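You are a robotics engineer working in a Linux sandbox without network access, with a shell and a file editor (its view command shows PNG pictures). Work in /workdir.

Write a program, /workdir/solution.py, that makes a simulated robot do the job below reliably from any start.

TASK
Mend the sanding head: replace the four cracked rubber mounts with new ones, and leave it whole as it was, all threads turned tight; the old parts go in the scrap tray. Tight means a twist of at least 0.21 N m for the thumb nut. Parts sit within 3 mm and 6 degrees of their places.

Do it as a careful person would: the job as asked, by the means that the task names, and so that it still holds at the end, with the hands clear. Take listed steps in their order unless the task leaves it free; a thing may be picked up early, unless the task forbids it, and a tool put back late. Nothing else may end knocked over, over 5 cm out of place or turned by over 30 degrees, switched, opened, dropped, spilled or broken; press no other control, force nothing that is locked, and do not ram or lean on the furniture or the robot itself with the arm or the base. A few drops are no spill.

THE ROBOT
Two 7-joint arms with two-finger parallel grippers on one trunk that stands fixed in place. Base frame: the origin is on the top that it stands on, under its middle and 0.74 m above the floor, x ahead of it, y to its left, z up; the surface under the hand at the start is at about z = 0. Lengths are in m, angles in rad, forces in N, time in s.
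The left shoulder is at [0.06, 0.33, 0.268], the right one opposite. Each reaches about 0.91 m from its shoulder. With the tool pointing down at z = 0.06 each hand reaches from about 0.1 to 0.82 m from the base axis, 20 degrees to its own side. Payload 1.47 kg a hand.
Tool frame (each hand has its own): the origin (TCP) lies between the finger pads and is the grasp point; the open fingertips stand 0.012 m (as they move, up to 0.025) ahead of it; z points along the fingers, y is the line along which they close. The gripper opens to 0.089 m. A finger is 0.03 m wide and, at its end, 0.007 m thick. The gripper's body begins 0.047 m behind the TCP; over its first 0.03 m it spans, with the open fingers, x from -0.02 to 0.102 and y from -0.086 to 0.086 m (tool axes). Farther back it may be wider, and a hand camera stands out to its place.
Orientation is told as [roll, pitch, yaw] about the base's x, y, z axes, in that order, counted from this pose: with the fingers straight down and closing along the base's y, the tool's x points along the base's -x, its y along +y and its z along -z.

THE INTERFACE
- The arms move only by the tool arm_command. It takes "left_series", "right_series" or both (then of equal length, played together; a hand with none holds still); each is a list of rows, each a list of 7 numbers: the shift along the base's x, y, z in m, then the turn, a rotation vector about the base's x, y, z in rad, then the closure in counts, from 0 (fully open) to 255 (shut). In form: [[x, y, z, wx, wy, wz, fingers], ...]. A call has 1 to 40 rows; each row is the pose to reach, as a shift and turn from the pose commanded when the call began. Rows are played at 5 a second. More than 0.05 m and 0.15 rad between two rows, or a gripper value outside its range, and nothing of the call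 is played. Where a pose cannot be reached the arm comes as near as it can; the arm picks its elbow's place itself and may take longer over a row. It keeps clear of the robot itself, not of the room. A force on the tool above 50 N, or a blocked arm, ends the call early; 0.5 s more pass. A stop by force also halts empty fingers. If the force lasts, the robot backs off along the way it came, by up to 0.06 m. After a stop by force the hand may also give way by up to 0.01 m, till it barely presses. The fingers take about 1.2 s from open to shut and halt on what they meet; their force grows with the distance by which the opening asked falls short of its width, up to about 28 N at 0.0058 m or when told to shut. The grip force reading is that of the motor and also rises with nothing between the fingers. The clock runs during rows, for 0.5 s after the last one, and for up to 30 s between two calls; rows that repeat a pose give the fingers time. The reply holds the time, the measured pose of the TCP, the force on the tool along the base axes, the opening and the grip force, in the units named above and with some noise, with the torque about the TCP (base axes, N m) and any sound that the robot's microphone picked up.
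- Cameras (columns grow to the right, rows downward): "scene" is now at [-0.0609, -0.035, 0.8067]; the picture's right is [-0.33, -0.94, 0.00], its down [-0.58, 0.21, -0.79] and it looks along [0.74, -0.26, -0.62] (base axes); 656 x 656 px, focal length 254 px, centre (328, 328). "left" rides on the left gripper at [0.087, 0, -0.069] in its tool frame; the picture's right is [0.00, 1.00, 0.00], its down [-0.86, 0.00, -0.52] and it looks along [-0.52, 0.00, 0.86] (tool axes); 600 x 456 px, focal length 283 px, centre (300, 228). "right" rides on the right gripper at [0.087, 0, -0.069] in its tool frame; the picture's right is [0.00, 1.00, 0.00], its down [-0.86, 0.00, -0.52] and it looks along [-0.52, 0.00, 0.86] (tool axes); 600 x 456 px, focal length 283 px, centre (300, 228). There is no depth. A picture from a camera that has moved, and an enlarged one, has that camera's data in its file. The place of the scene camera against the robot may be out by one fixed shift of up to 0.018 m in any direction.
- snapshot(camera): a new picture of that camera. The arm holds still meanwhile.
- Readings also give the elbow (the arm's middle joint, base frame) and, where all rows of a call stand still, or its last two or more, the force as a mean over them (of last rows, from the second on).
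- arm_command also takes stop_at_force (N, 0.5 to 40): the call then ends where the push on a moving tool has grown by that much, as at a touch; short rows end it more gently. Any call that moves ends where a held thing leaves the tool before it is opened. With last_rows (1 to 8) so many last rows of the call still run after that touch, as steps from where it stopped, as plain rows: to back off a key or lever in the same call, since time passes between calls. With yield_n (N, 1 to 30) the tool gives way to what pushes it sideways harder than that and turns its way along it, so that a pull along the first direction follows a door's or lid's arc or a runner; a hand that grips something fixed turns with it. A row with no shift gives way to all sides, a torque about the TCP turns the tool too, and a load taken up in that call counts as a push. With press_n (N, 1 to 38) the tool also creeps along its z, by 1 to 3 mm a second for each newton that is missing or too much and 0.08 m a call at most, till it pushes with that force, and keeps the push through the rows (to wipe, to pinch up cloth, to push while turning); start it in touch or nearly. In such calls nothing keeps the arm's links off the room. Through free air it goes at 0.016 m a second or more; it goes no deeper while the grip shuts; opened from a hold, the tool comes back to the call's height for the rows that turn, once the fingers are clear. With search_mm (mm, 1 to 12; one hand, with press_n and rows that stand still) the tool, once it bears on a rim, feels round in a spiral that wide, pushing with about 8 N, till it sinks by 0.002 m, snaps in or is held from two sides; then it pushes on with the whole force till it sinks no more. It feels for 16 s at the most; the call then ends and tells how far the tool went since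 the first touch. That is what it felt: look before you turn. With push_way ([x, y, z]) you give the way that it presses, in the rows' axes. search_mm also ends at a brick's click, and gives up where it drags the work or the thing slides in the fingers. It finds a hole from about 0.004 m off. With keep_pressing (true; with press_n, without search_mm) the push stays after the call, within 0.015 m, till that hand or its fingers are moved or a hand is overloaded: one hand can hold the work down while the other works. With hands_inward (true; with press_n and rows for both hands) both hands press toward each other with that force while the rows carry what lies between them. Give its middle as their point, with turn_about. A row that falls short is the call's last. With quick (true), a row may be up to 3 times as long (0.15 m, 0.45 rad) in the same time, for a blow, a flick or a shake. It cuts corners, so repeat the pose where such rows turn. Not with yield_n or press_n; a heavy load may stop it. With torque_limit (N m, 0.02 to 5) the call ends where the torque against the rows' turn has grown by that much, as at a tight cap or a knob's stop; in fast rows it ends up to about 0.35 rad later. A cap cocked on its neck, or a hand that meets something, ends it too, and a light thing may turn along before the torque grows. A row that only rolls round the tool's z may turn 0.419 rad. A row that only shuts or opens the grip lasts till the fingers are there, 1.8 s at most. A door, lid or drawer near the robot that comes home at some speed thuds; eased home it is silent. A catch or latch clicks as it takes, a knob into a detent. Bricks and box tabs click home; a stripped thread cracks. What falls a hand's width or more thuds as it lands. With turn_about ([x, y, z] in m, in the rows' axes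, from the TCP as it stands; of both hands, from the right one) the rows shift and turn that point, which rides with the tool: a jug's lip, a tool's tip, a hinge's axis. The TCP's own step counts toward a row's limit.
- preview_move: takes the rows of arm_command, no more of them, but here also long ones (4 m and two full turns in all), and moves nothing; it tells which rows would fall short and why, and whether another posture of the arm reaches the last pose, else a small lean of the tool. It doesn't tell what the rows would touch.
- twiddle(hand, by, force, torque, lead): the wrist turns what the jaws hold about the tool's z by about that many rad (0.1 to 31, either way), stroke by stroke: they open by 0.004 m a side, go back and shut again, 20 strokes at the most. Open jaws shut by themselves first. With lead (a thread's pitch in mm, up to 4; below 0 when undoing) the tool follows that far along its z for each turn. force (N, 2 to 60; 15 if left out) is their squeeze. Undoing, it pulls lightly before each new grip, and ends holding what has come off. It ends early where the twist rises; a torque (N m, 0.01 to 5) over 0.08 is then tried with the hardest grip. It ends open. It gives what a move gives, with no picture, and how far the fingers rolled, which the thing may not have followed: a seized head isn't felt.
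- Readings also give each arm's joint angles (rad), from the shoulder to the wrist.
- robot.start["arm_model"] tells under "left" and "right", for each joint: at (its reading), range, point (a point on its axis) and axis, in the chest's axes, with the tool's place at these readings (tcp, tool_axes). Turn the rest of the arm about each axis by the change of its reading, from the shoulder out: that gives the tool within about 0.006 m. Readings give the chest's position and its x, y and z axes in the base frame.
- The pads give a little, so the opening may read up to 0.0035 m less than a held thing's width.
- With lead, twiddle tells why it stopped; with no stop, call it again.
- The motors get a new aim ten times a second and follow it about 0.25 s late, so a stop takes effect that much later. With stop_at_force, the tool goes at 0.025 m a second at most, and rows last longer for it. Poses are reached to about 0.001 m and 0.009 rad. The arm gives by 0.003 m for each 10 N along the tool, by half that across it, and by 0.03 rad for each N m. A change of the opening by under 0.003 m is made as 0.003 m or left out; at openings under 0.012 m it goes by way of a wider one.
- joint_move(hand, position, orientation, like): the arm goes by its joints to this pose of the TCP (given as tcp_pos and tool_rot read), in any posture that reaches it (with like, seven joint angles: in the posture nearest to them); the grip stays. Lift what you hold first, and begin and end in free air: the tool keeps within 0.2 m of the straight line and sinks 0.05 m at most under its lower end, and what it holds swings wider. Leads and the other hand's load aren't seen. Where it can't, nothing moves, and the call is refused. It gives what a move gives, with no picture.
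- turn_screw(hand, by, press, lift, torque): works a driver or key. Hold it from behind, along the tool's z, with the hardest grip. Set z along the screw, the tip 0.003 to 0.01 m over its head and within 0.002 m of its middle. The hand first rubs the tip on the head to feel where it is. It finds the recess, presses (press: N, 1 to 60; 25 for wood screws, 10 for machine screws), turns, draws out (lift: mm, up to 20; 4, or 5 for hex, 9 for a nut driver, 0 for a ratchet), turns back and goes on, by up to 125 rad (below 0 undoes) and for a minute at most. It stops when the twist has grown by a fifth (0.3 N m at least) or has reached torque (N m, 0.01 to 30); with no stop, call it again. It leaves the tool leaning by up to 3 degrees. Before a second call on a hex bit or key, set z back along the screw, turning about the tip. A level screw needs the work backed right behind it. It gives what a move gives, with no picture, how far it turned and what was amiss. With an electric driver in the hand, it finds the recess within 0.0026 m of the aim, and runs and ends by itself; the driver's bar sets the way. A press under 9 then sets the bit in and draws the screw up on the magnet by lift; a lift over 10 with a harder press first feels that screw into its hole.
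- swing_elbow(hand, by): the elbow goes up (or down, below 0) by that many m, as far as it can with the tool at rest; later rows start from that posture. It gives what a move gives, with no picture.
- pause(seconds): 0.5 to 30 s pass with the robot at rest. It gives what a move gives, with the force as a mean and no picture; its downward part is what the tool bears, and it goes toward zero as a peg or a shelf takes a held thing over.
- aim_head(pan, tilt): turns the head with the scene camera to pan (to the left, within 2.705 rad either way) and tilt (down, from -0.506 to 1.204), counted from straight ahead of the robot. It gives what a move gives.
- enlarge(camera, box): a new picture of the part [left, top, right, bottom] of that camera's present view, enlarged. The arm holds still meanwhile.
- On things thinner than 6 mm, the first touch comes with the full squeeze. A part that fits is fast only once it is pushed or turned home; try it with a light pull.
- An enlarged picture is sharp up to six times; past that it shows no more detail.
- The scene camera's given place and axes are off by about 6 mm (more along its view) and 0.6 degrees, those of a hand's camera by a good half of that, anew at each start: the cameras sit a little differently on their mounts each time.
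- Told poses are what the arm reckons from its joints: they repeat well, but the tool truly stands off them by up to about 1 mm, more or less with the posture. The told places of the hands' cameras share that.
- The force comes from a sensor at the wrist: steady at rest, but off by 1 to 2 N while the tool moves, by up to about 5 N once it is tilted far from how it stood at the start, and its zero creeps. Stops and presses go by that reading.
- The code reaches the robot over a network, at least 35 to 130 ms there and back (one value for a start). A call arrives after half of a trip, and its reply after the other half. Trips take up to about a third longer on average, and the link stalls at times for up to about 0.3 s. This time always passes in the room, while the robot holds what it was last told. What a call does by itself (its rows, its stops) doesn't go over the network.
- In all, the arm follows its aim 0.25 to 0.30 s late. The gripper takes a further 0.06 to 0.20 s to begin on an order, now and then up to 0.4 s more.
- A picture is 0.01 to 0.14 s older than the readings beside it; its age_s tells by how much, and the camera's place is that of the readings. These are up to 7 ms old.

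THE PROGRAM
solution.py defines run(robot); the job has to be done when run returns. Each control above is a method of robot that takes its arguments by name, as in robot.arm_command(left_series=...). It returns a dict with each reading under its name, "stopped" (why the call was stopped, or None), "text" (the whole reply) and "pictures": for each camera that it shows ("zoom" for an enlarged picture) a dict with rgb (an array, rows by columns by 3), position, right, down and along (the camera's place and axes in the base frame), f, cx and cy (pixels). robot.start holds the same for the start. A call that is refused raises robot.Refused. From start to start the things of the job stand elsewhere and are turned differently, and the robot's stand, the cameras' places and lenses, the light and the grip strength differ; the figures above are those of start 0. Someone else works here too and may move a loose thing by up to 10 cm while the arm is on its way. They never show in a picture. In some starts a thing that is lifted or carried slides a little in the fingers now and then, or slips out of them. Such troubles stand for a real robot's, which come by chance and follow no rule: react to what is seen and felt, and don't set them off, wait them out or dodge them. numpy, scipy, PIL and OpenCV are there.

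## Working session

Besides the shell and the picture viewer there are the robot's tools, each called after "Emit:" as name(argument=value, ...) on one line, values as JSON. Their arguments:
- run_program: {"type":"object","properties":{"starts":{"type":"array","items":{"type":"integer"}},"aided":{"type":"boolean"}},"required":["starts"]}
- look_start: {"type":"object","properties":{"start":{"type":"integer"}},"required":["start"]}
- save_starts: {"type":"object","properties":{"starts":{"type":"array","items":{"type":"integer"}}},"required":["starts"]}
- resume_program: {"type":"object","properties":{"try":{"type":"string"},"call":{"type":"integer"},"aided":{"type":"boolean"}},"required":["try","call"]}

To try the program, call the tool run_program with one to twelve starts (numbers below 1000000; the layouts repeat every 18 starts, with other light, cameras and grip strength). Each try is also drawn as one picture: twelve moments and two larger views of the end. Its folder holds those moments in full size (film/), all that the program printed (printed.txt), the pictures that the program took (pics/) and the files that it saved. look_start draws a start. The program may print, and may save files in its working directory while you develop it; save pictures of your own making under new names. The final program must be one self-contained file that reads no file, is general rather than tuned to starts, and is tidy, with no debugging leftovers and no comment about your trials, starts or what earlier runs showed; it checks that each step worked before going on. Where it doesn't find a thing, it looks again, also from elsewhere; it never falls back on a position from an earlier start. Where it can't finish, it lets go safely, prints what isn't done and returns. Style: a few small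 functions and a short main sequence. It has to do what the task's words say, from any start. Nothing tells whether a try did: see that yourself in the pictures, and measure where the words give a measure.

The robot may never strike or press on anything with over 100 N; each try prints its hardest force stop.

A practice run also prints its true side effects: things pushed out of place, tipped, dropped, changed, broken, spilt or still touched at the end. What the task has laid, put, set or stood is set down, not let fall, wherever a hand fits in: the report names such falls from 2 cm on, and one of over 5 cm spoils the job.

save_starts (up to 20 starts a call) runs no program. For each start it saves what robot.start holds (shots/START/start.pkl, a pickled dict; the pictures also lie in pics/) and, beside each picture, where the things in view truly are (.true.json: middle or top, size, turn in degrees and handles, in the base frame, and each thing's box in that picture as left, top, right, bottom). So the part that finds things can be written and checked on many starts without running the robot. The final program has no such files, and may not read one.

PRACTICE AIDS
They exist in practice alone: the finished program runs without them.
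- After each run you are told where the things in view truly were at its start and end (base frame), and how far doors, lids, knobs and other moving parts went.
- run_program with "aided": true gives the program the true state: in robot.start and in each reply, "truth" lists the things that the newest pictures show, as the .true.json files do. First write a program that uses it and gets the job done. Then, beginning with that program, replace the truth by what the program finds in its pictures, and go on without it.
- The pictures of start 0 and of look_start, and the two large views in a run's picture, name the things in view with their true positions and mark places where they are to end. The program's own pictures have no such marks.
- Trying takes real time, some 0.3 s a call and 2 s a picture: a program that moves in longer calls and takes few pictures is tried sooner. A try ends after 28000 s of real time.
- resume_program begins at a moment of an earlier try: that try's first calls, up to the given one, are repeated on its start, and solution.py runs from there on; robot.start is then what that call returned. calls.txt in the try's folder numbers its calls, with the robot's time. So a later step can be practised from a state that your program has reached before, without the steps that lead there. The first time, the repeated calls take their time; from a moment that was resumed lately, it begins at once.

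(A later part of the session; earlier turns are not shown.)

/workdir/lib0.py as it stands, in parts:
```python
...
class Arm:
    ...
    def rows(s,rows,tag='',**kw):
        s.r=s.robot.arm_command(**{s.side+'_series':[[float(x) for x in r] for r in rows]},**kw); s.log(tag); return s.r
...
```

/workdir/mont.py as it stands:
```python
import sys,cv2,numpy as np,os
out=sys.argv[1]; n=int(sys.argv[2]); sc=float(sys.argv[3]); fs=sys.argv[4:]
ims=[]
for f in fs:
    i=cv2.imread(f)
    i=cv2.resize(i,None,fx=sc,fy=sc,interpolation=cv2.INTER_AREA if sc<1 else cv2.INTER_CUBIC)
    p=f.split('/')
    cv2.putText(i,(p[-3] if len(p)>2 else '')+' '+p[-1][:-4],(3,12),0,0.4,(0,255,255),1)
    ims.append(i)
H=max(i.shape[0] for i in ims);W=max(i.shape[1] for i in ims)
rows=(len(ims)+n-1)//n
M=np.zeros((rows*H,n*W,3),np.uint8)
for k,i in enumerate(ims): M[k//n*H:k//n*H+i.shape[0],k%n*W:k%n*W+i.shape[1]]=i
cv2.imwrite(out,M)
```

View /tmp/a.png

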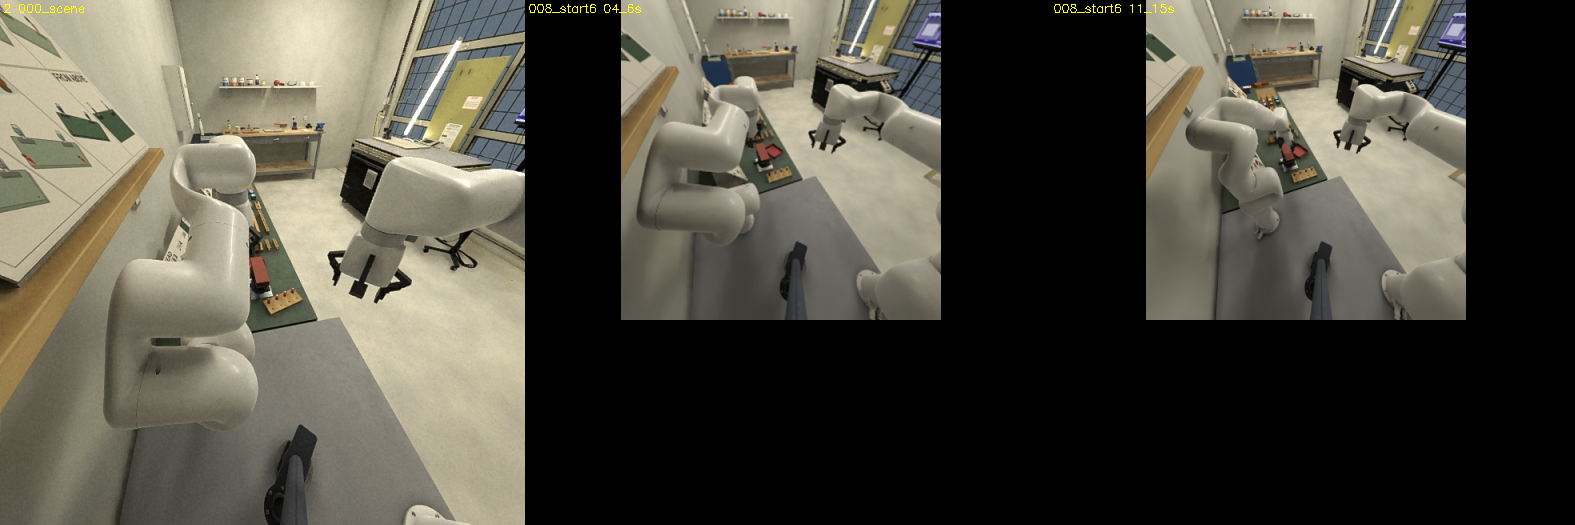

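```bash
cd /workdir; cat > ortho.py <<'EOF'
import pickle,cv2,numpy as np,sys
def proj(pic,P):
    d=P-pic['position']; z=d@pic['along']
    return np.stack([pic['cx']+pic['f']*(d@pic['right'])/z,pic['cy']+pic['f']*(d@pic['down'])/z],-1),z
ims=[]
for s in range(9):
    D=pickle.load(open(f'runs/008_start{s}/survey.pkl','rb')); H,Y=D['H'],D['Y']
    U=np.array([np.cos(Y),np.sin(Y),0]);V=np.array([-np.sin(Y),np.cos(Y),0])
    u,v=np.meshgrid(np.arange(-0.4,0.42,0.0016),np.arange(0.3,-0.35,-0.0016))
    P=H+u[...,None]*U+v[...,None]*V
    k=1 if s in(0,1,4,5,8) else 6
    pic=D['data'][k]['pic']; uv,z=proj(pic,P)
    im=cv2.remap(pic['rgb'][...,::-1].copy(),uv[...,0].astype('f4'),uv[...,1].astype('f4'),1)
    for g in np.arange(-0.4,0.42,0.1): cv2.line(im,(int((g+.4)/.0016),0),(int((g+.4)/.0016),999),(255,255,0),1)
    for g in np.arange(-0.3,0.32,0.1): cv2.line(im,(0,int((.3-g)/.0016)),(999,int((.3-g)/.0016)),(255,255,0),1)
    ims.append(im)
cv2.imwrite('/tmp/a.png',np.vstack([np.hstack(ims[i*3:i*3+3]) for i in range(3)]))
print(D['data'][0]['keys'])
EOF
python3 ortho.py; python3 mont.py /tmp/b.png 4 0.7 $(ls runs/008_start4/pics/*.png | tail -8)
```

```text
['stopped', 'text', 'taken', 'truth', 'pictures']
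```

View /tmp/a.png

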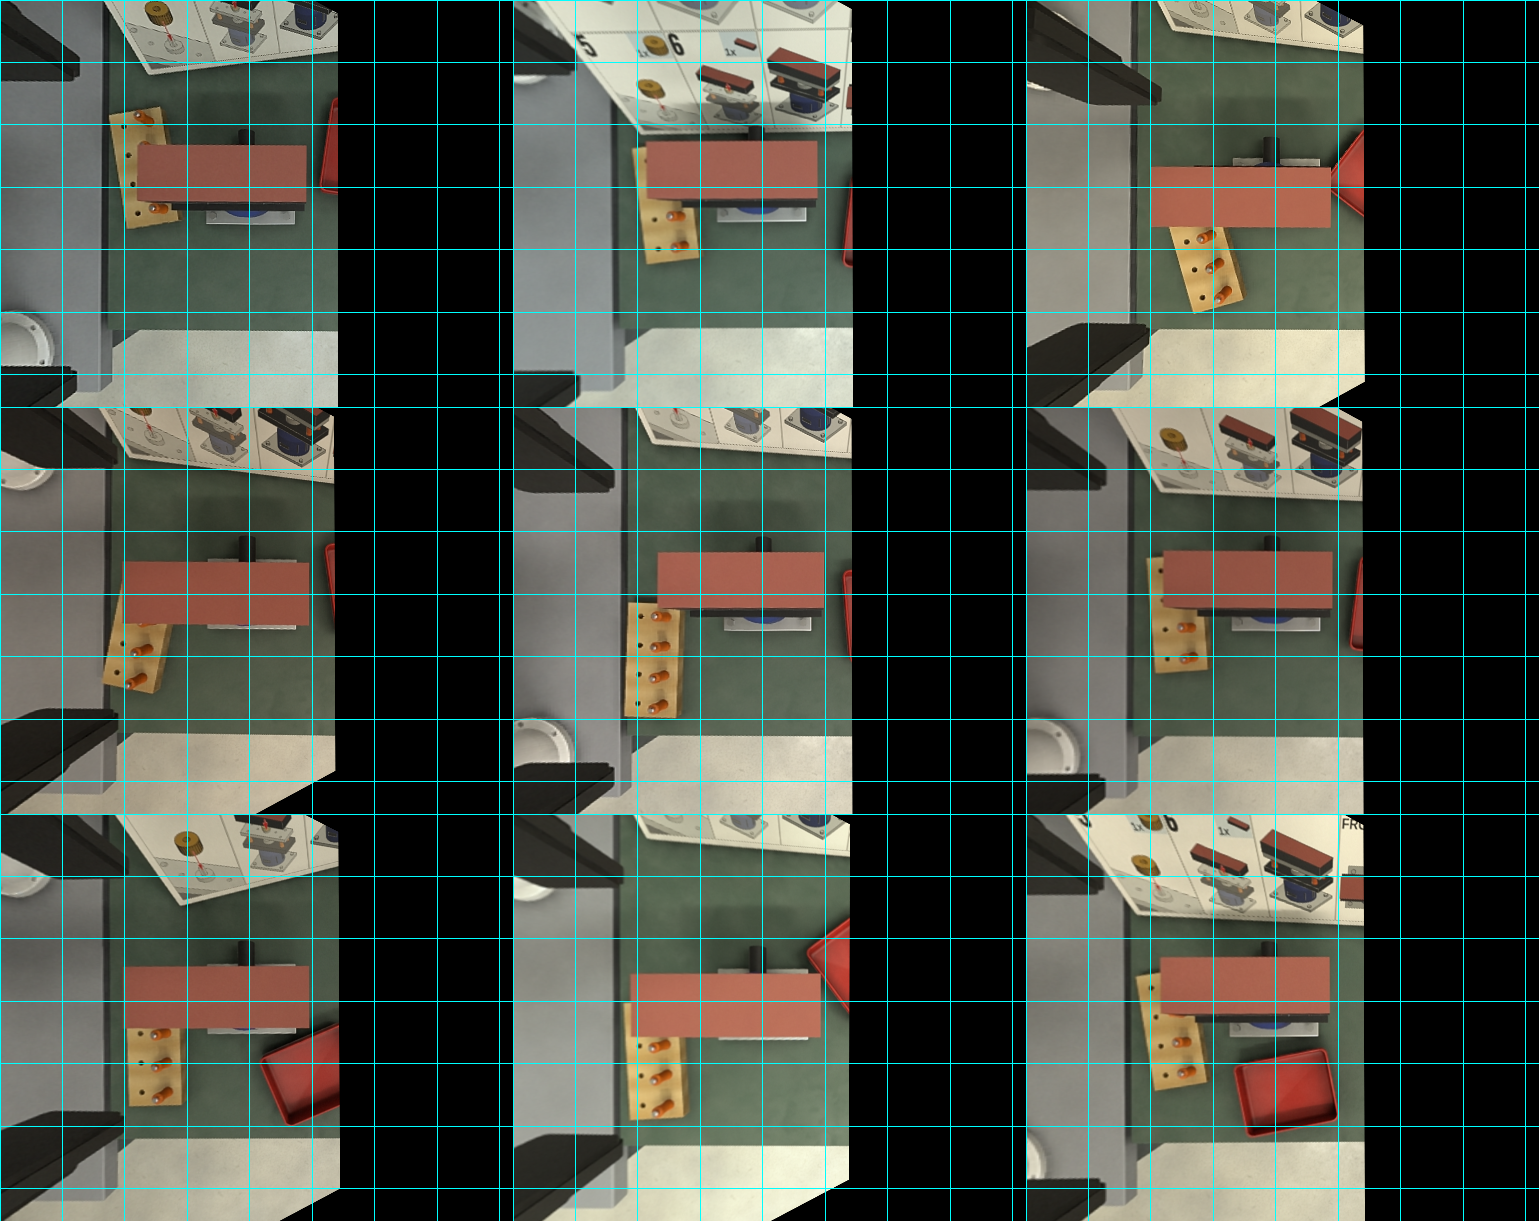

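View /tmp/b.png

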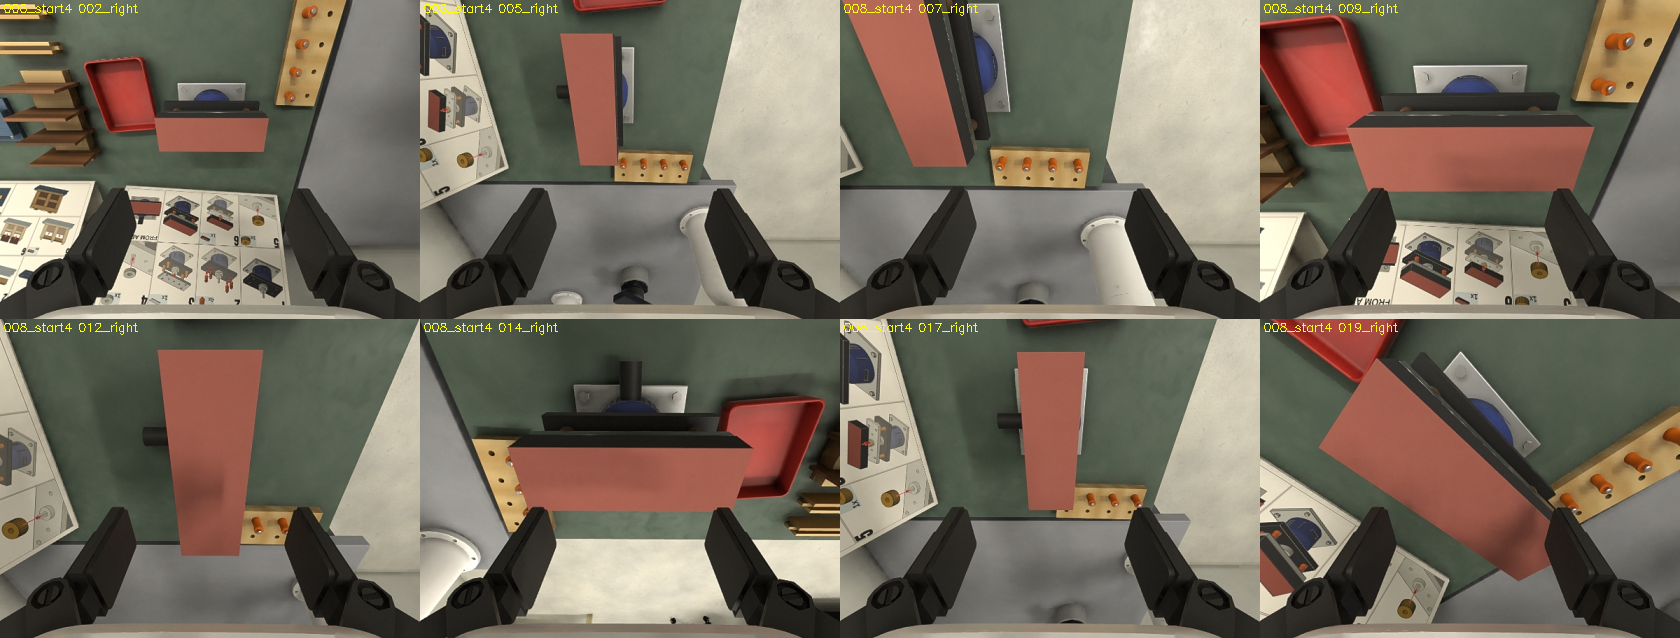

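```bash
cd /workdir; cat > cal0.py <<'EOF'
import pickle,cv2,numpy as np,sys
from scipy.spatial.transform import Rotation as Rot
from scipy.optimize import least_squares
from scipy.ndimage import map_coordinates
np.set_printoptions(precision=2,suppress=True,linewidth=200)
def proj(pic,P,c):
    A=np.array([pic['right'],pic['down'],pic['along']])
    d=Rot.from_rotvec(c[3:6]).apply((P-pic['position'])@A.T-c[:3])
    xy=d[:,:2]/d[:,2:]
    xy=xy*(1+c[6]+c[7]*(xy**2).sum(1,keepdims=True))
    return xy*pic['f']+[pic['cx']+c[8],pic['cy']+c[9]]
def rect(x):
    L,W=0.087+x[4],0.029+x[5]
    t=np.linspace(-.9,.9,30);s=np.linspace(-.8,.8,12)
    P=np.vstack([np.c_[t*L,0*t+W],np.c_[t*L,0*t-W],np.c_[0*s+L,s*W],np.c_[0*s-L,s*W]])
    T=np.vstack([[[1,0]]*60,[[0,1]]*24])
    R=Rot.from_euler('z',x[3]).as_matrix()
    return np.c_[P,0*P[:,0]]@R.T+x[:3],np.c_[T,0*T[:,0]]@R.T
def measure(pic,P,T,c,k):
    a=proj(pic,P,c);b=proj(pic,P+T*1e-3,c);t=(b-a)/np.linalg.norm(b-a,axis=1,keepdims=True);n=t[:,::-1]*[1,-1]
    s=np.arange(-k,k+.01,.25)
    g=a[:,None,None]+s[None,:,None,None]*n[:,None,None]+np.arange(-2,3)[None,None,:,None]*t[:,None,None]-0.5
    im=cv2.GaussianBlur(pic['rgb'].astype('f4'),(0,0),0.7); im=im[...,0]-im[...,1]
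    pr=map_coordinates(im,[g[...,1],g[...,0]],order=3,mode='nearest').mean(2)
    d=np.abs(np.gradient(pr,axis=1)); j=d[:,1:-1].argmax(1)+1; i=np.arange(len(j))
    off=s[j]+.25*0.5*(d[i,j-1]-d[i,j+1])/(d[i,j-1]-2*d[i,j]+d[i,j+1]-1e-9)
    ok=(d[i,j]>2)&(a>5).all(1)&(a<[595,451]).all(1)
    return a+off[:,None]*n,n,ok
for s in (0,4,5,8,1,3,7):
    D=pickle.load(open(f'runs/008_start{s}/survey.pkl','rb')); H,Y=D['H'],D['Y']
    pics=[d['pic'] for d in D['data'][1 if s!=7 and s!=3 else 2:]]
    for name,free in (('pose',[0,1,2,3,4,5,10,11,12,13]),('+f',[0,1,2,3,4,5,6,10,11,12,13]),('+fk',[0,1,2,3,4,5,6,7,10,11,12,13]),('all',list(range(16)))):
        x=np.r_[np.zeros(10),H[:2],0.141,Y,0,0]
        for k in (14,8,3,2):
            P,T=rect(x[10:]); M=[measure(p,P,T,x,k) for p in pics]
            def res(y,split=False):
                z=x.copy();z[free]=y;P,T=rect(z[10:])
                r=[((proj(p,P,z)-m)*n).sum(1)[ok] for p,(m,n,ok) in zip(pics,M)]
                return r if split else np.concatenate(r)
            x[free]=least_squares(res,x[free],loss='soft_l1',f_scale=0.3,x_scale='jac').x
        print(s,name,'t',x[:3]*1e3,'r',np.degrees(x[3:6]),'f,k%',x[6:8]*100,x[8:10],'pad',(x[10:13]-[*H[:2],.141])*1e3,round(np.degrees(x[13]-Y),2),x[14:]*1e3,'res',np.array([np.median(np.abs(r)) for r in res(x[free],True)]))
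EOF
python3 cal0.py
```

```text
0 pose t [ -1.63 -22.62  39.75] r [ 0.07 -0.12  0.32] f,k% [0. 0.] [0. 0.] pad [ -2.09  -0.88 -43.23] 0.1 [0. 0.] res [0.22 0.17 0.29 0.14 0.34 0.2  0.2 ]
0 +f t [ -1.5  -20.92  36.46] r [ 0.05 -0.08  0.31] f,k% [0.4 0. ] [0. 0.] pad [ -2.07  -0.9  -40.09] 0.07 [0. 0.] res [0.27 0.17 0.27 0.15 0.32 0.2  0.14]
0 +fk t [ -1.51 -19.66  34.45] r [ 0.02 -0.08  0.34] f,k% [0.36 0.23] [0. 0.] pad [ -2.07  -0.9  -37.81] 0.11 [0. 0.] res [0.25 0.11 0.27 0.16 0.33 0.21 0.16]
0 all t [ -1.29 -19.87  33.91] r [-0.06 -0.02  0.23] f,k% [0.39 0.35] [ 0.05 -0.84] pad [ -2.01  -0.95 -37.71] -0.04 [0.18 0.15] res [0.22 0.13 0.15 0.11 0.29 0.16 0.18]
4 pose t [0.14 2.32 5.17] r [0.34 0.18 0.16] f,k% [0. 0.] [0. 0.] pad [-1.27 -1.05 -4.18] 0.05 [0. 0.] res [0.07 0.35 0.31 0.3  0.23 0.18 0.26]
4 +f t [-0.04  7.42 -2.86] r [0.38 0.13 0.2 ] f,k% [-0.38  0.  ] [0. 0.] pad [-1.32 -0.99  5.93] 0.1 [0. 0.] res [0.1  0.26 0.34 0.28 0.25 0.13 0.29]
4 +fk t [-0.01  8.53 -4.73] r [0.33 0.13 0.23] f,k% [-0.31  0.22] [0. 0.] pad [-1.29 -1.02  7.8 ] 0.12 [0. 0.] res [0.09 0.21 0.36 0.28 0.23 0.14 0.28]
4 all t [  0.29  23.93 -30.91] r [0.22 0.02 0.17] f,k% [-0.43  0.06] [ 1.04 -1.22] pad [-1.26 -1.04 38.34] 0.05 [0.15 0.17] res [0.11 0.05 0.22 0.25 0.09 0.14 0.27]
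5 pose t [-1.31 -0.5   5.15] r [-0.14 -0.15  0.39] f,k% [0. 0.] [0. 0.] pad [-2.34 -1.05 -2.72] 0.2 [0. 0.] res [0.37 0.34 0.24 0.29 0.16 0.17 0.3 ]
5 +f t [-1.35 -0.48  5.24] r [-0.14 -0.17  0.39] f,k% [-0.1  0. ] [0. 0.] pad [-2.35 -1.04 -2.66] 0.21 [0. 0.] res [0.36 0.35 0.26 0.27 0.16 0.17 0.32]
5 +fk t [-1.25  0.79  3.01] r [-0.07 -0.14  0.3 ] f,k% [-0.06 -0.42] [0. 0.] pad [-2.36 -1.03  0.17] 0.11 [0. 0.] res [0.34 0.3  0.22 0.22 0.15 0.16 0.23]
5 all t [-1.29  2.85 -1.68] r [-0.09 -0.08  0.32] f,k% [-0.23  0.13] [-0.48 -0.46] pad [-2.3  -1.08  4.66] 0.12 [0.42 0.31] res [0.24 0.14 0.13 0.23 0.14 0.26 0.22]
8 pose t [ -0.48  29.63 -45.66] r [-0.45  0.09  0.21] f,k% [0. 0.] [0. 0.] pad [-1.46  1.33 55.77] 0.51 [0. 0.] res [0.23 0.53 0.29 0.3  0.17 0.13 0.41]
8 +f t [ -0.51  29.85 -45.99] r [-0.45  0.08  0.21] f,k% [-0.05  0.  ] [0. 0.] pad [-1.46  1.33 56.24] 0.52 [0. 0.] res [0.23 0.52 0.31 0.29 0.17 0.14 0.41]
8 +fk t [ -0.44  29.19 -44.93] r [-0.41  0.1   0.14] f,k% [-0.06 -0.21] [0. 0.] pad [-1.47  1.34 55.18] 0.44 [0. 0.] res [0.23 0.6  0.31 0.26 0.18 0.14 0.45]
8 all t [ -0.33  15.03 -22.8 ] r [-0.6   0.33 -0.1 ] f,k% [-0.23  0.16] [-0.99 -1.94] pad [-1.36  1.23 28.72] 0.17 [0.34 0.27] res [0.21 0.12 0.28 0.23 0.1  0.17 0.51]
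1 pose t [ -2.14 -15.57  25.38] r [-0.06 -0.24 -0.16] f,k% [0. 0.] [0. 0.] pad [ -0.85   0.42 -24.63] 0.3 [0. 0.] res [0.38 0.54 0.36 0.19 0.23 0.2  0.2 ]
1 +f t [ -2.04 -18.5   30.01] r [-0.05 -0.21 -0.18] f,k% [0.16 0.  ] [0. 0.] pad [ -0.83   0.43 -30.3 ] 0.27 [0. 0.] res [0.37 0.57 0.36 0.19 0.23 0.2  0.2 ]
1 +fk t [ -1.94 -18.74  30.36] r [ 0.01 -0.17 -0.27] f,k% [ 0.19 -0.39] [0. 0.] pad [ -0.85   0.41 -30.47] 0.16 [0. 0.] res [0.33 0.55 0.37 0.2  0.21 0.22 0.2 ]
1 all t [-1.87 -3.7   4.3 ] r [-0.13 -0.08 -0.38] f,k% [-0.18  0.09] [-0.32 -1.29] pad [-0.77  0.45 -0.56] 0.01 [0.38 0.3 ] res [0.23 0.15 0.23 0.31 0.13 0.29 0.29]
3 pose t [  1.38 -40.1   71.63] r [ 0.42 -0.44  0.39] f,k% [0. 0.] [0. 0.] pad [  0.84  -1.59 -79.2 ] 0.09 [0. 0.] res [0.12 0.24 0.12 0.34 0.11 0.12]
3 +f t [  1.34 -38.65  69.4 ] r [ 0.42 -0.45  0.39] f,k% [-0.15  0.  ] [0. 0.] pad [  0.82  -1.6  -76.37] 0.1 [0. 0.] res [0.12 0.24 0.11 0.34 0.11 0.09]
3 +fk t [  1.37 -41.38  73.96] r [ 0.41 -0.45  0.4 ] f,k% [-0.14  0.13] [0. 0.] pad [  0.83  -1.58 -81.77] 0.11 [0. 0.] res [0.08 0.25 0.1  0.35 0.12 0.11]
3 all t [ 1.45  3.93 -3.05] r [ 0.23 -0.11  0.23] f,k% [-0.37  0.41] [-1.05 -1.26] pad [ 0.86 -1.66  7.4 ] -0.11 [0.24 0.2 ] res [0.07 0.15 0.14 0.28 0.15 0.1 ]
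7 pose t [ -4.53 -27.75  49.16] r [ 0.04 -0.28  0.13] f,k% [0. 0.] [0. 0.] pad [  0.93   0.23 -51.35] 0.29 [0. 0.] res [0.42 0.35 0.23 0.19 0.14 0.16]
7 +f t [ -4.56 -26.3   46.8 ] r [ 0.04 -0.28  0.12] f,k% [-0.08  0.  ] [0. 0.] pad [  0.93   0.23 -48.48] 0.29 [0. 0.] res [0.4  0.35 0.23 0.19 0.14 0.16]
7 +fk t [ -4.58 -26.04  46.36] r [ 0.03 -0.29  0.14] f,k% [-0.09  0.08] [0. 0.] pad [  0.93   0.23 -48.02] 0.31 [0. 0.] res [0.38 0.34 0.23 0.19 0.15 0.17]
7 all t [-3.95 -6.76 13.21] r [-0.14  0.04 -0.08] f,k% [-0.51  0.62] [-0.57 -1.08] pad [ 1.09  0.25 -9.68] 0.03 [0.09 0.28] res [0.07 0.23 0.17 0.12 0.22 0.1 ]
```

```bash
cd /workdir; cat > e6.py <<'EOF'
def run(robot):
    f=open('log.txt','w')
    a=Arm(robot,'right'); a.log=lambda tag='':None
    H=np.array([0.5056,-0.4137,0]); Y=-np.pi/4; Z=np.array([0,0,1.])
    cmd=[a.p]
    def go(d,n=1,hold=0,w=(0,0,0),tag='',**kw):
        d=np.array(d,float);w=np.array(w,float)
        a.rows([[*(d*min(k,n)/n),*(w*min(k,n)/n),0] for k in range(1,n+1+hold)],**kw); cmd[0]=cmd[0]+d
        print(tag,np.round(d*1e3,1),'err',np.round((a.p-cmd[0])*1e3,1),'rot',a.g('tool_rot'),file=f)
    go(H+0.22*Z-a.p,17,w=(0,0,Y+np.pi))
    for k in range(3): go([0,0,0],hold=3,tag='rest')
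    for k in range(8): go([0.0004,0,0],tag='x')
    for k in range(8): go([0,-0.0004,0],tag='y')
    for k in range(8): go([0,0,-0.002],tag='z')
    for k in range(3):
        go([0,0,0.02],2,tag='up'); go([0,0,-0.02],10,tag='slow down')
    for k in range(3):
        go([0.02,0.01,0.02],2,tag='up'); go([-0.02,-0.01,-0.02],2,hold=4,tag='down hold')
    T=cmd[0].copy()
    for k in range(4):
        go([0.02,-0.02*(k-1),0.02],2,tag='away'); go(T-cmd[0],2,tag='back')
        for j in range(4):
            go((T-a.p)*0.6,tag='   fix'); print('      off',np.round((a.p-T)*1e3,1),file=f)
    f.close()
EOF
cat lib0.py e6.py > solution.py
```

```text
(no output)
```

Emit:
run_program(starts=[0])

```text
start 0: the program ran to its end; ended at 66 s after 64 calls; force stops 0; side effects: none; picture: runs/009_start0/film.png
truly, at the start (base frame, m): new rubber mount middle [0.39, -0.343, 0.028], turned -35.0 degrees; new rubber mount middle [0.416, -0.307, 0.028], turned -35.0 degrees; new rubber mount middle [0.442, -0.27, 0.028], turned -35.0 degrees; new rubber mount middle [0.469, -0.233, 0.028], turned -35.0 degrees; pad plate middle [0.506, -0.414, 0.109], turned -45.0 degrees; sanding pad middle [0.506, -0.414, 0.124], turned -45.0 degrees; cracked rubber mount middle [0.449, -0.383, 0.092], turned -45.0 degrees; cracked rubber mount middle [0.474, -0.357, 0.092], turned -45.0 degrees; cracked rubber mount middle [0.537, -0.47, 0.092], turned -45.0 degrees; scrap tray top [0.667, -0.493, 0.004], turned 127.0 degrees; spares block middle [0.413, -0.277, 0.008], turned -35.0 degrees; leaflet middle [0.743, -0.223, 0.133], turned -38.0 degrees; scrap tray middle [0.667, -0.493, 0.015], turned 127.0 degrees
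truly, at the end (base frame, m): new rubber mount middle [0.39, -0.343, 0.028], turned -35.0 degrees; new rubber mount middle [0.416, -0.307, 0.028], turned -35.0 degrees; new rubber mount middle [0.442, -0.27, 0.028], turned -35.0 degrees; new rubber mount middle [0.469, -0.233, 0.028], turned -35.0 degrees; pad plate middle [0.506, -0.414, 0.109], turned -45.0 degrees; sanding pad middle [0.506, -0.414, 0.124], turned -45.0 degrees; cracked rubber mount middle [0.474, -0.357, 0.092], turned -45.0 degrees; scrap tray top [0.667, -0.493, 0.004], turned 127.0 degrees; spares block middle [0.413, -0.277, 0.008], turned -35.0 degrees; scrap tray middle [0.667, -0.493, 0.015], turned 127.0 degrees; leaflet middle [0.743, -0.223, 0.133], turned -38.0 degrees; walnut panel middle [0.696, -0.682, 0.047], turned -45.0 degrees; walnut panel middle [0.803, -0.576, 0.047], turned -45.0 degrees; panel rack middle [0.75, -0.629, 0.012], turned -45.0 degrees; cross bar middle [0.659, -0.734, 0.015], turned -45.0 degrees; cross bar middle [0.622, -0.771, 0.015], turned -45.0 degrees
```

```bash
cd /workdir; cat runs/009_start0/log.txt | tr -s ' '
```

```text
 [ 134.5 108.9 -112.4] err [ 0. 0.5 -0.6] rot [ 0.005 -0.003 2.358]
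rest [0. 0. 0.] err [-0.1 0.1 -0.3] rot [ 0.004 -0.002 2.354]
rest [0. 0. 0.] err [-0.1 0.1 -0.4] rot [ 0.004 -0.002 2.354]
rest [0. 0. 0.] err [-0.1 0.1 -0.4] rot [ 0.004 -0.002 2.354]
x [0.4 0. 0. ] err [-0.5 0.1 -0.3] rot [ 0.004 -0.002 2.354]
x [0.4 0. 0. ] err [ 0.2 -0.5 -0.2] rot [ 0.004 -0.002 2.354]
x [0.4 0. 0. ] err [-0.2 -0.5 -0.1] rot [ 0.004 -0.002 2.354]
x [0.4 0. 0. ] err [ 0.6 0.2 -0.3] rot [ 0.005 -0.002 2.354]
x [0.4 0. 0. ] err [ 0.2 0.1 -0.1] rot [ 0.004 -0.002 2.354]
x [0.4 0. 0. ] err [-0.2 0.1 -0.1] rot [ 0.004 -0.002 2.354]
x [0.4 0. 0. ] err [ 0.3 -0.1 -0.3] rot [ 0.005 -0.002 2.354]
x [0.4 0. 0. ] err [-0.1 -0.1 -0.2] rot [ 0.004 -0.002 2.354]
y [ 0. -0.4 0. ] err [-0.1 0.3 -0.2] rot [ 0.004 -0.002 2.354]
y [ 0. -0.4 0. ] err [-0.1 -0.2 -0.4] rot [ 0.004 -0.002 2.354]
y [ 0. -0.4 0. ] err [-0.2 0.2 -0.4] rot [ 0.004 -0.002 2.354]
y [ 0. -0.4 0. ] err [ 0.4 0.3 -0.5] rot [ 0.005 -0.002 2.354]
y [ 0. -0.4 0. ] err [ 0. -0.4 -0.3] rot [ 0.004 -0.002 2.354]
y [ 0. -0.4 0. ] err [ 0. 0.1 -0.3] rot [ 0.004 -0.002 2.354]
y [ 0. -0.4 0. ] err [ 0. 0.5 -0.3] rot [ 0.004 -0.002 2.354]
y [ 0. -0.4 0. ] err [-0.2 0. -0.7] rot [ 0.004 -0.002 2.354]
z [ 0. 0. -2.] err [-0.1 0. 0.6] rot [ 0.004 -0.002 2.354]
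z [ 0. 0. -2.] err [0.2 0.1 0.1] rot [ 0.004 -0.002 2.354]
z [ 0. 0. -2.] err [0.1 0. 0. ] rot [ 0.004 -0.002 2.354]
z [ 0. 0. -2.] err [ 0.1 0. -0.2] rot [ 0.005 -0.002 2.354]
z [ 0. 0. -2.] err [-0.1 0.2 -0.1] rot [ 0.005 -0.002 2.354]
z [ 0. 0. -2.] err [-0.1 0.2 -0.1] rot [ 0.005 -0.002 2.354]
z [ 0. 0. -2.] err [-0.1 0.1 -0.2] rot [ 0.005 -0.002 2.354]
z [ 0. 0. -2.] err [-0.1 -0.1 -0.7] rot [ 0.005 -0.002 2.354]
up [ 0. 0. 20.] err [0.3 0. 0.3] rot [ 0.004 -0.002 2.354]
slow down [ 0. 0. -20.] err [ 0.1 -0.3 -0.5] rot [ 0.005 -0.002 2.354]
up [ 0. 0. 20.] err [ 0.4 -0.4 0.4] rot [ 0.004 -0.002 2.354]
slow down [ 0. 0. -20.] err [ 0.2 -0.8 -0.3] rot [ 0.005 -0.004 2.354]
up [ 0. 0. 20.] err [0.4 0.4 0.3] rot [ 0.004 -0.002 2.354]
slow down [ 0. 0. -20.] err [-0.2 -0.5 0. ] rot [ 0.005 -0.002 2.354]
up [20. 10. 20.] err [-0.1 0.2 0.2] rot [ 0.005 -0.002 2.354]
down hold [-20. -10. -20.] err [ 0. -0.4 0.3] rot [ 0.004 -0.002 2.354]
up [20. 10. 20.] err [ 0.4 -0.1 -0.6] rot [ 0.005 -0.004 2.354]
down hold [-20. -10. -20.] err [ 0. -0.1 -0.1] rot [ 0.004 -0.002 2.354]
up [20. 10. 20.] err [-0.4 -0.1 -0.5] rot [ 0.005 -0.004 2.353]
down hold [-20. -10. -20.] err [-0.4 -0.3 0.2] rot [ 0.004 -0.002 2.354]
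away [20. 20. 20.] err [-0.1 0.2 -0.2] rot [ 0.005 -0.002 2.354]
back [-20. -20. -20.] err [-0.3 0.2 -0.1] rot [ 0.004 -0.002 2.353]
 fix [ 0.2 -0.1 0.1] err [-0.3 0.6 0. ] rot [ 0.004 -0.002 2.354]
 off [-0.1 0.5 0.1]
 fix [ 0.1 -0.3 -0.1] err [ 0.5 -0.7 -0.1] rot [ 0.004 -0.002 2.353]
 off [ 0.7 -1.1 -0.1]
 fix [-0.4 0.7 0.1] err [ 0.1 0.2 -0.2] rot [ 0.004 -0.002 2.354]
 off [-0.1 0.4 -0.1]
 fix [ 0.1 -0.2 0.1] err [ 0. 0.3 -0.2] rot [ 0.004 -0.002 2.354]
 off [-0.1 0.3 -0.1]
away [20. -0. 20.] err [ 0.6 0.4 -0. ] rot [ 0.004 -0.002 2.354]
back [-19.9 0. -20.1] err [ 0.6 -0.7 0.5] rot [ 0.004 -0.002 2.353]
 fix [-0.4 0.4 -0.3] err [ 0.5 -0.1 0.1] rot [ 0.004 -0.002 2.354]
 off [ 0.1 0.3 -0.2]
 fix [-0.1 -0.2 0.1] err [ 0.6 0.1 -0. ] rot [ 0.004 -0.002 2.354]
 off [ 0.2 0.3 -0.2]
 fix [-0.1 -0.2 0.1] err [ 0.7 0.3 -0.1] rot [ 0.004 -0.002 2.354]
 off [ 0.2 0.4 -0.2]
 fix [-0.1 -0.2 0.1] err [ 0.8 0.5 -0.3] rot [ 0.004 -0.002 2.354]
 off [ 0.1 0.3 -0.2]
away [ 20. -20. 20.] err [ 0.1 -0.1 0.1] rot [ 0.004 -0.004 2.353]
back [-19.3 20.2 -20.1] err [ 0.1 -0.4 0.4] rot [0.005 0. 2.354]
 fix [-0.1 0.2 -0.2] err [0.5 0.5 0.4] rot [ 0.004 -0.002 2.354]
 off [0.4 0.7 0.2]
 fix [-0.2 -0.4 -0.1] err [ 0.3 -0.3 0.3] rot [ 0.004 -0.002 2.354]
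 off [ 0. -0.5 -0.1]
 fix [-0. 0.3 0.1] err [ 0.3 -0.5 0.2] rot [ 0.004 -0.002 2.354]
 off [ 0. -0.4 -0.1]
 fix [-0. 0.2 0.1] err [0.8 0.1 0.1] rot [ 0.004 -0.002 2.354]
 off [ 0.5 0.5 -0.1]
away [ 20. -40. 20.] err [ 0. -0.3 -0.4] rot [ 0.004 -0.004 2.354]
back [-19.7 39.6 -19.8] err [0. 0. 0.7] rot [0.005 0. 2.354]
 fix [-0. -0. -0.4] err [ 0.4 -0.1 0.2] rot [ 0.004 -0.002 2.354]
 off [ 0.4 -0.1 -0.2]
 fix [-0.2 0.1 0.1] err [ 0.7 -0.2 0.2] rot [ 0.004 -0.002 2.354]
 off [ 0.5 -0.1 -0.1]
 fix [-0.3 0.1 0.1] err [-0.3 0.2 0. ] rot [ 0.004 -0.002 2.354]
 off [-0.8 0.3 -0.2]
 fix [ 0.5 -0.2 0.1] err [ 0.5 -0. -0.2] rot [ 0.005 -0.002 2.354]
 off [ 0.4 -0.1 -0.3]
```

```bash
cd /workdir; cat > colstat.py <<'EOF'
import pickle,json,cv2,numpy as np
np.set_printoptions(precision=2,suppress=True,linewidth=220)
def px(p,P):
    d=np.array(P)-p['position']; z=d@p['along']; return p['cx']+p['f']*(d@p['right'])/z,p['cy']+p['f']*(d@p['down'])/z
def col(p,P,r=1):
    u,v=px(p,P); u=int(u);v=int(v)
    if not(3<u<596 and 3<v<452): return np.array([0,0,0.])
    return np.median(p['rgb'][v-r:v+r+1,u-r:u+r+1].reshape(-1,3),0)
f=lambda c:'%3d %3d %3d'%tuple(c)
print('            pad      |   green   |   grey    |  floor    |  tray     | block     | mount     | leaflet')
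for s in (0,1,4,5,7,8):
    D=pickle.load(open(f'runs/008_start{s}/survey.pkl','rb')); H,Y=D['H'],D['Y']
    U=np.array([np.cos(Y),np.sin(Y),0]);V=np.array([-np.sin(Y),np.cos(Y),0]);Z=np.array([0,0,1])
    T={t['name']:np.array(t['centre']) for d in D['data'] for t in d['truth'] if 'centre' in t}
    for k in (2,4,6):
        p=D['data'][k]['pic']
        print(s,k,' | '.join(f(col(p,P)) for P in (H+.141*Z+.03*U,H-.07*U-.21*V,H-.3*U-0.1*V,H-.3*V,T['scrap tray'],T['spares block']+[0,0,.008],T['new rubber mount'],T['leaflet']-0.05*V-0.07*Z)))
for s in range(18):
    d=pickle.load(open(f'shots/{s}/start.pkl','rb')); o=''
    for c in ('scene','left','right'):
        im=d['pictures'][c]['rgb'].astype(float); r,g,b=im.transpose(2,0,1)
        m=(g>1.08*r)&(g>1.03*b)&(g<140)&(g>35)
        o+=f'{c} {m.mean():.2f} {f(np.median(im[m],0)) if m.any() else ""}  | '
    print(s,o)
EOF
python3 colstat.py; python3 mont.py /tmp/a.png 5 0.5 $(for s in 1 2 3 6 7 9 10 12 14 15; do echo shots/$s/pics/000_left.png; done)
```

```text
            pad      |   green   |   grey    |  floor    |  tray     | block     | mount     | leaflet
0 2 143  87  73 |  81  95  81 | 114 117 116 | 199 201 188 |   0   0   0 |  40  37  35 | 118  70  57 |   0   0   0
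0 4 154  94  79 |  87 103  88 | 134 138 137 |   0   0   0 |   0   0   0 | 128  76  64 | 111  52  11 |   0   0   0
0 6 148  91  76 |  84 100  84 | 127 129 129 | 197 199 184 |   0   0   0 | 137  82  69 | 107  46  10 | 181 181 165
1 2 171 106  90 |  95 114  97 | 139 144 142 | 236 240 219 |   0   0   0 | 173 144  91 | 155  93  79 |   0   0   0
1 4 157  96  82 |  87 104  89 | 138 145 143 |   0   0   0 |   0   0   0 | 147  90  75 | 118  72  60 | 100 101  90
1 6 160  97  82 |  89 105  90 | 138 145 143 | 213 216 197 |   0   0   0 | 160  98  84 | 154  95  80 | 197 198 181
4 2 180 105  86 |  92 104  86 | 133 130 125 | 226 217 194 |   0   0   0 | 180 142  85 | 180 128  97 |   0   0   0
4 4 155  90  74 |  84  94  78 | 130 127 123 |   0   0   0 |   0   0   0 | 168 133  80 | 143  82  68 |   0   0   0
4 6 164  95  78 |  88  99  82 | 138 135 130 | 210 203 181 |   0   0   0 | 174 138  82 | 157  90  75 | 166 158 136
5 2 152  87  70 |  83  92  75 | 114 111 105 | 207 198 175 |   0   0   0 | 155 122  71 | 134  75  60 |   0   0   0
5 4 150  86  69 |  81  91  75 | 124 121 114 |   0   0   0 |   0   0   0 | 140  80  64 | 112  63  50 | 173 163 143
5 6 156  90  72 |  86  95  77 | 130 126 120 | 207 198 174 |   0   0   0 | 150  85  69 | 143  82  66 | 198 186 163
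7 2 193 117  94 | 108 123 100 | 151 152 142 | 251 251 223 |   0   0   0 | 202 165  96 | 171  82  19 |   0   0   0
7 4 181 109  87 | 102 118  95 | 158 158 150 |   0   0   0 |   0   0   0 | 193 157  91 | 167 100  81 |   0   0   0
7 6 186 112  90 | 104 120  97 | 160 160 151 | 240 239 210 |   0   0   0 | 193 157  93 | 182 110  88 |   0   0   0
8 2 181 107  85 |  89  99  80 | 130 127 119 | 216 211 182 | 180  61  48 | 177 141  82 |  56  43  37 |   0   0   0
8 4 147  85  67 |  73  83  67 | 120 118 109 |   0   0   0 | 153  57  46 | 136  78  62 | 116  66  52 |  32  32  26
8 6 159  92  74 |  80  90  72 | 133 131 121 | 198 191 165 | 166  60  48 | 154  90  71 | 150  86  68 |  57  54  46
0 scene 0.01  79  90  72  | left 0.11  82  90  75  | right 0.26  74  88  74  | 
1 scene 0.04  60  76  59  | left 0.23  61  72  61  | right 0.08  79  88  73  | 
2 scene 0.01  75  89  66  | left 0.13  88  97  76  | right 0.11  80  89  69  | 
3 scene 0.01  59  70  51  | left 0.02  69  76  60  | right 0.06  73  80  64  | 
4 scene 0.02  62  73  56  | left 0.12  80  88  73  | right 0.25  84  93  77  | 
5 scene 0.04  72  84  66  | left 0.10  85  93  76  | right 0.17  88  98  80  | 
6 scene 0.01  62  72  59  | left 0.17  73  81  66  | right 0.11  67  75  61  | 
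7 scene 0.02  80  93  72  | left 0.19  89  99  81  | right 0.00  72  78  59  | 
8 scene 0.01  59  66  53  | left 0.10  68  76  62  | right 0.17  88  98  79  | 
9 scene 0.01  87  95  77  | left 0.13  75  84  68  | right 0.02  63  69  53  | 
10 scene 0.03  64  81  65  | left 0.21  66  74  63  | right 0.15  68  83  75  | 
11 scene 0.03  64  79  62  | left 0.13  82  91  75  | right 0.20  87 101  88  | 
12 scene 0.03  76  91  74  | left 0.21  77  87  78  | right 0.11  66  74  62  | 
13 scene 0.02  64  74  54  | left 0.10  80  89  69  | right 0.17  79  87  68  | 
14 scene 0.02  73  87  70  | left 0.20  60  69  56  | right 0.00  71  77  60  | 
15 scene 0.01  61  72  53  | left 0.13 102 114  94  | right 0.05  66  73  57  | 
16 scene 0.03  76  91  69  | left 0.00  57  62  45  | right 0.08  99 108  85  | 
17 scene 0.01  81  95  73  | left 0.07  59  65  54  | right 0.21  94 108  94  | 
```

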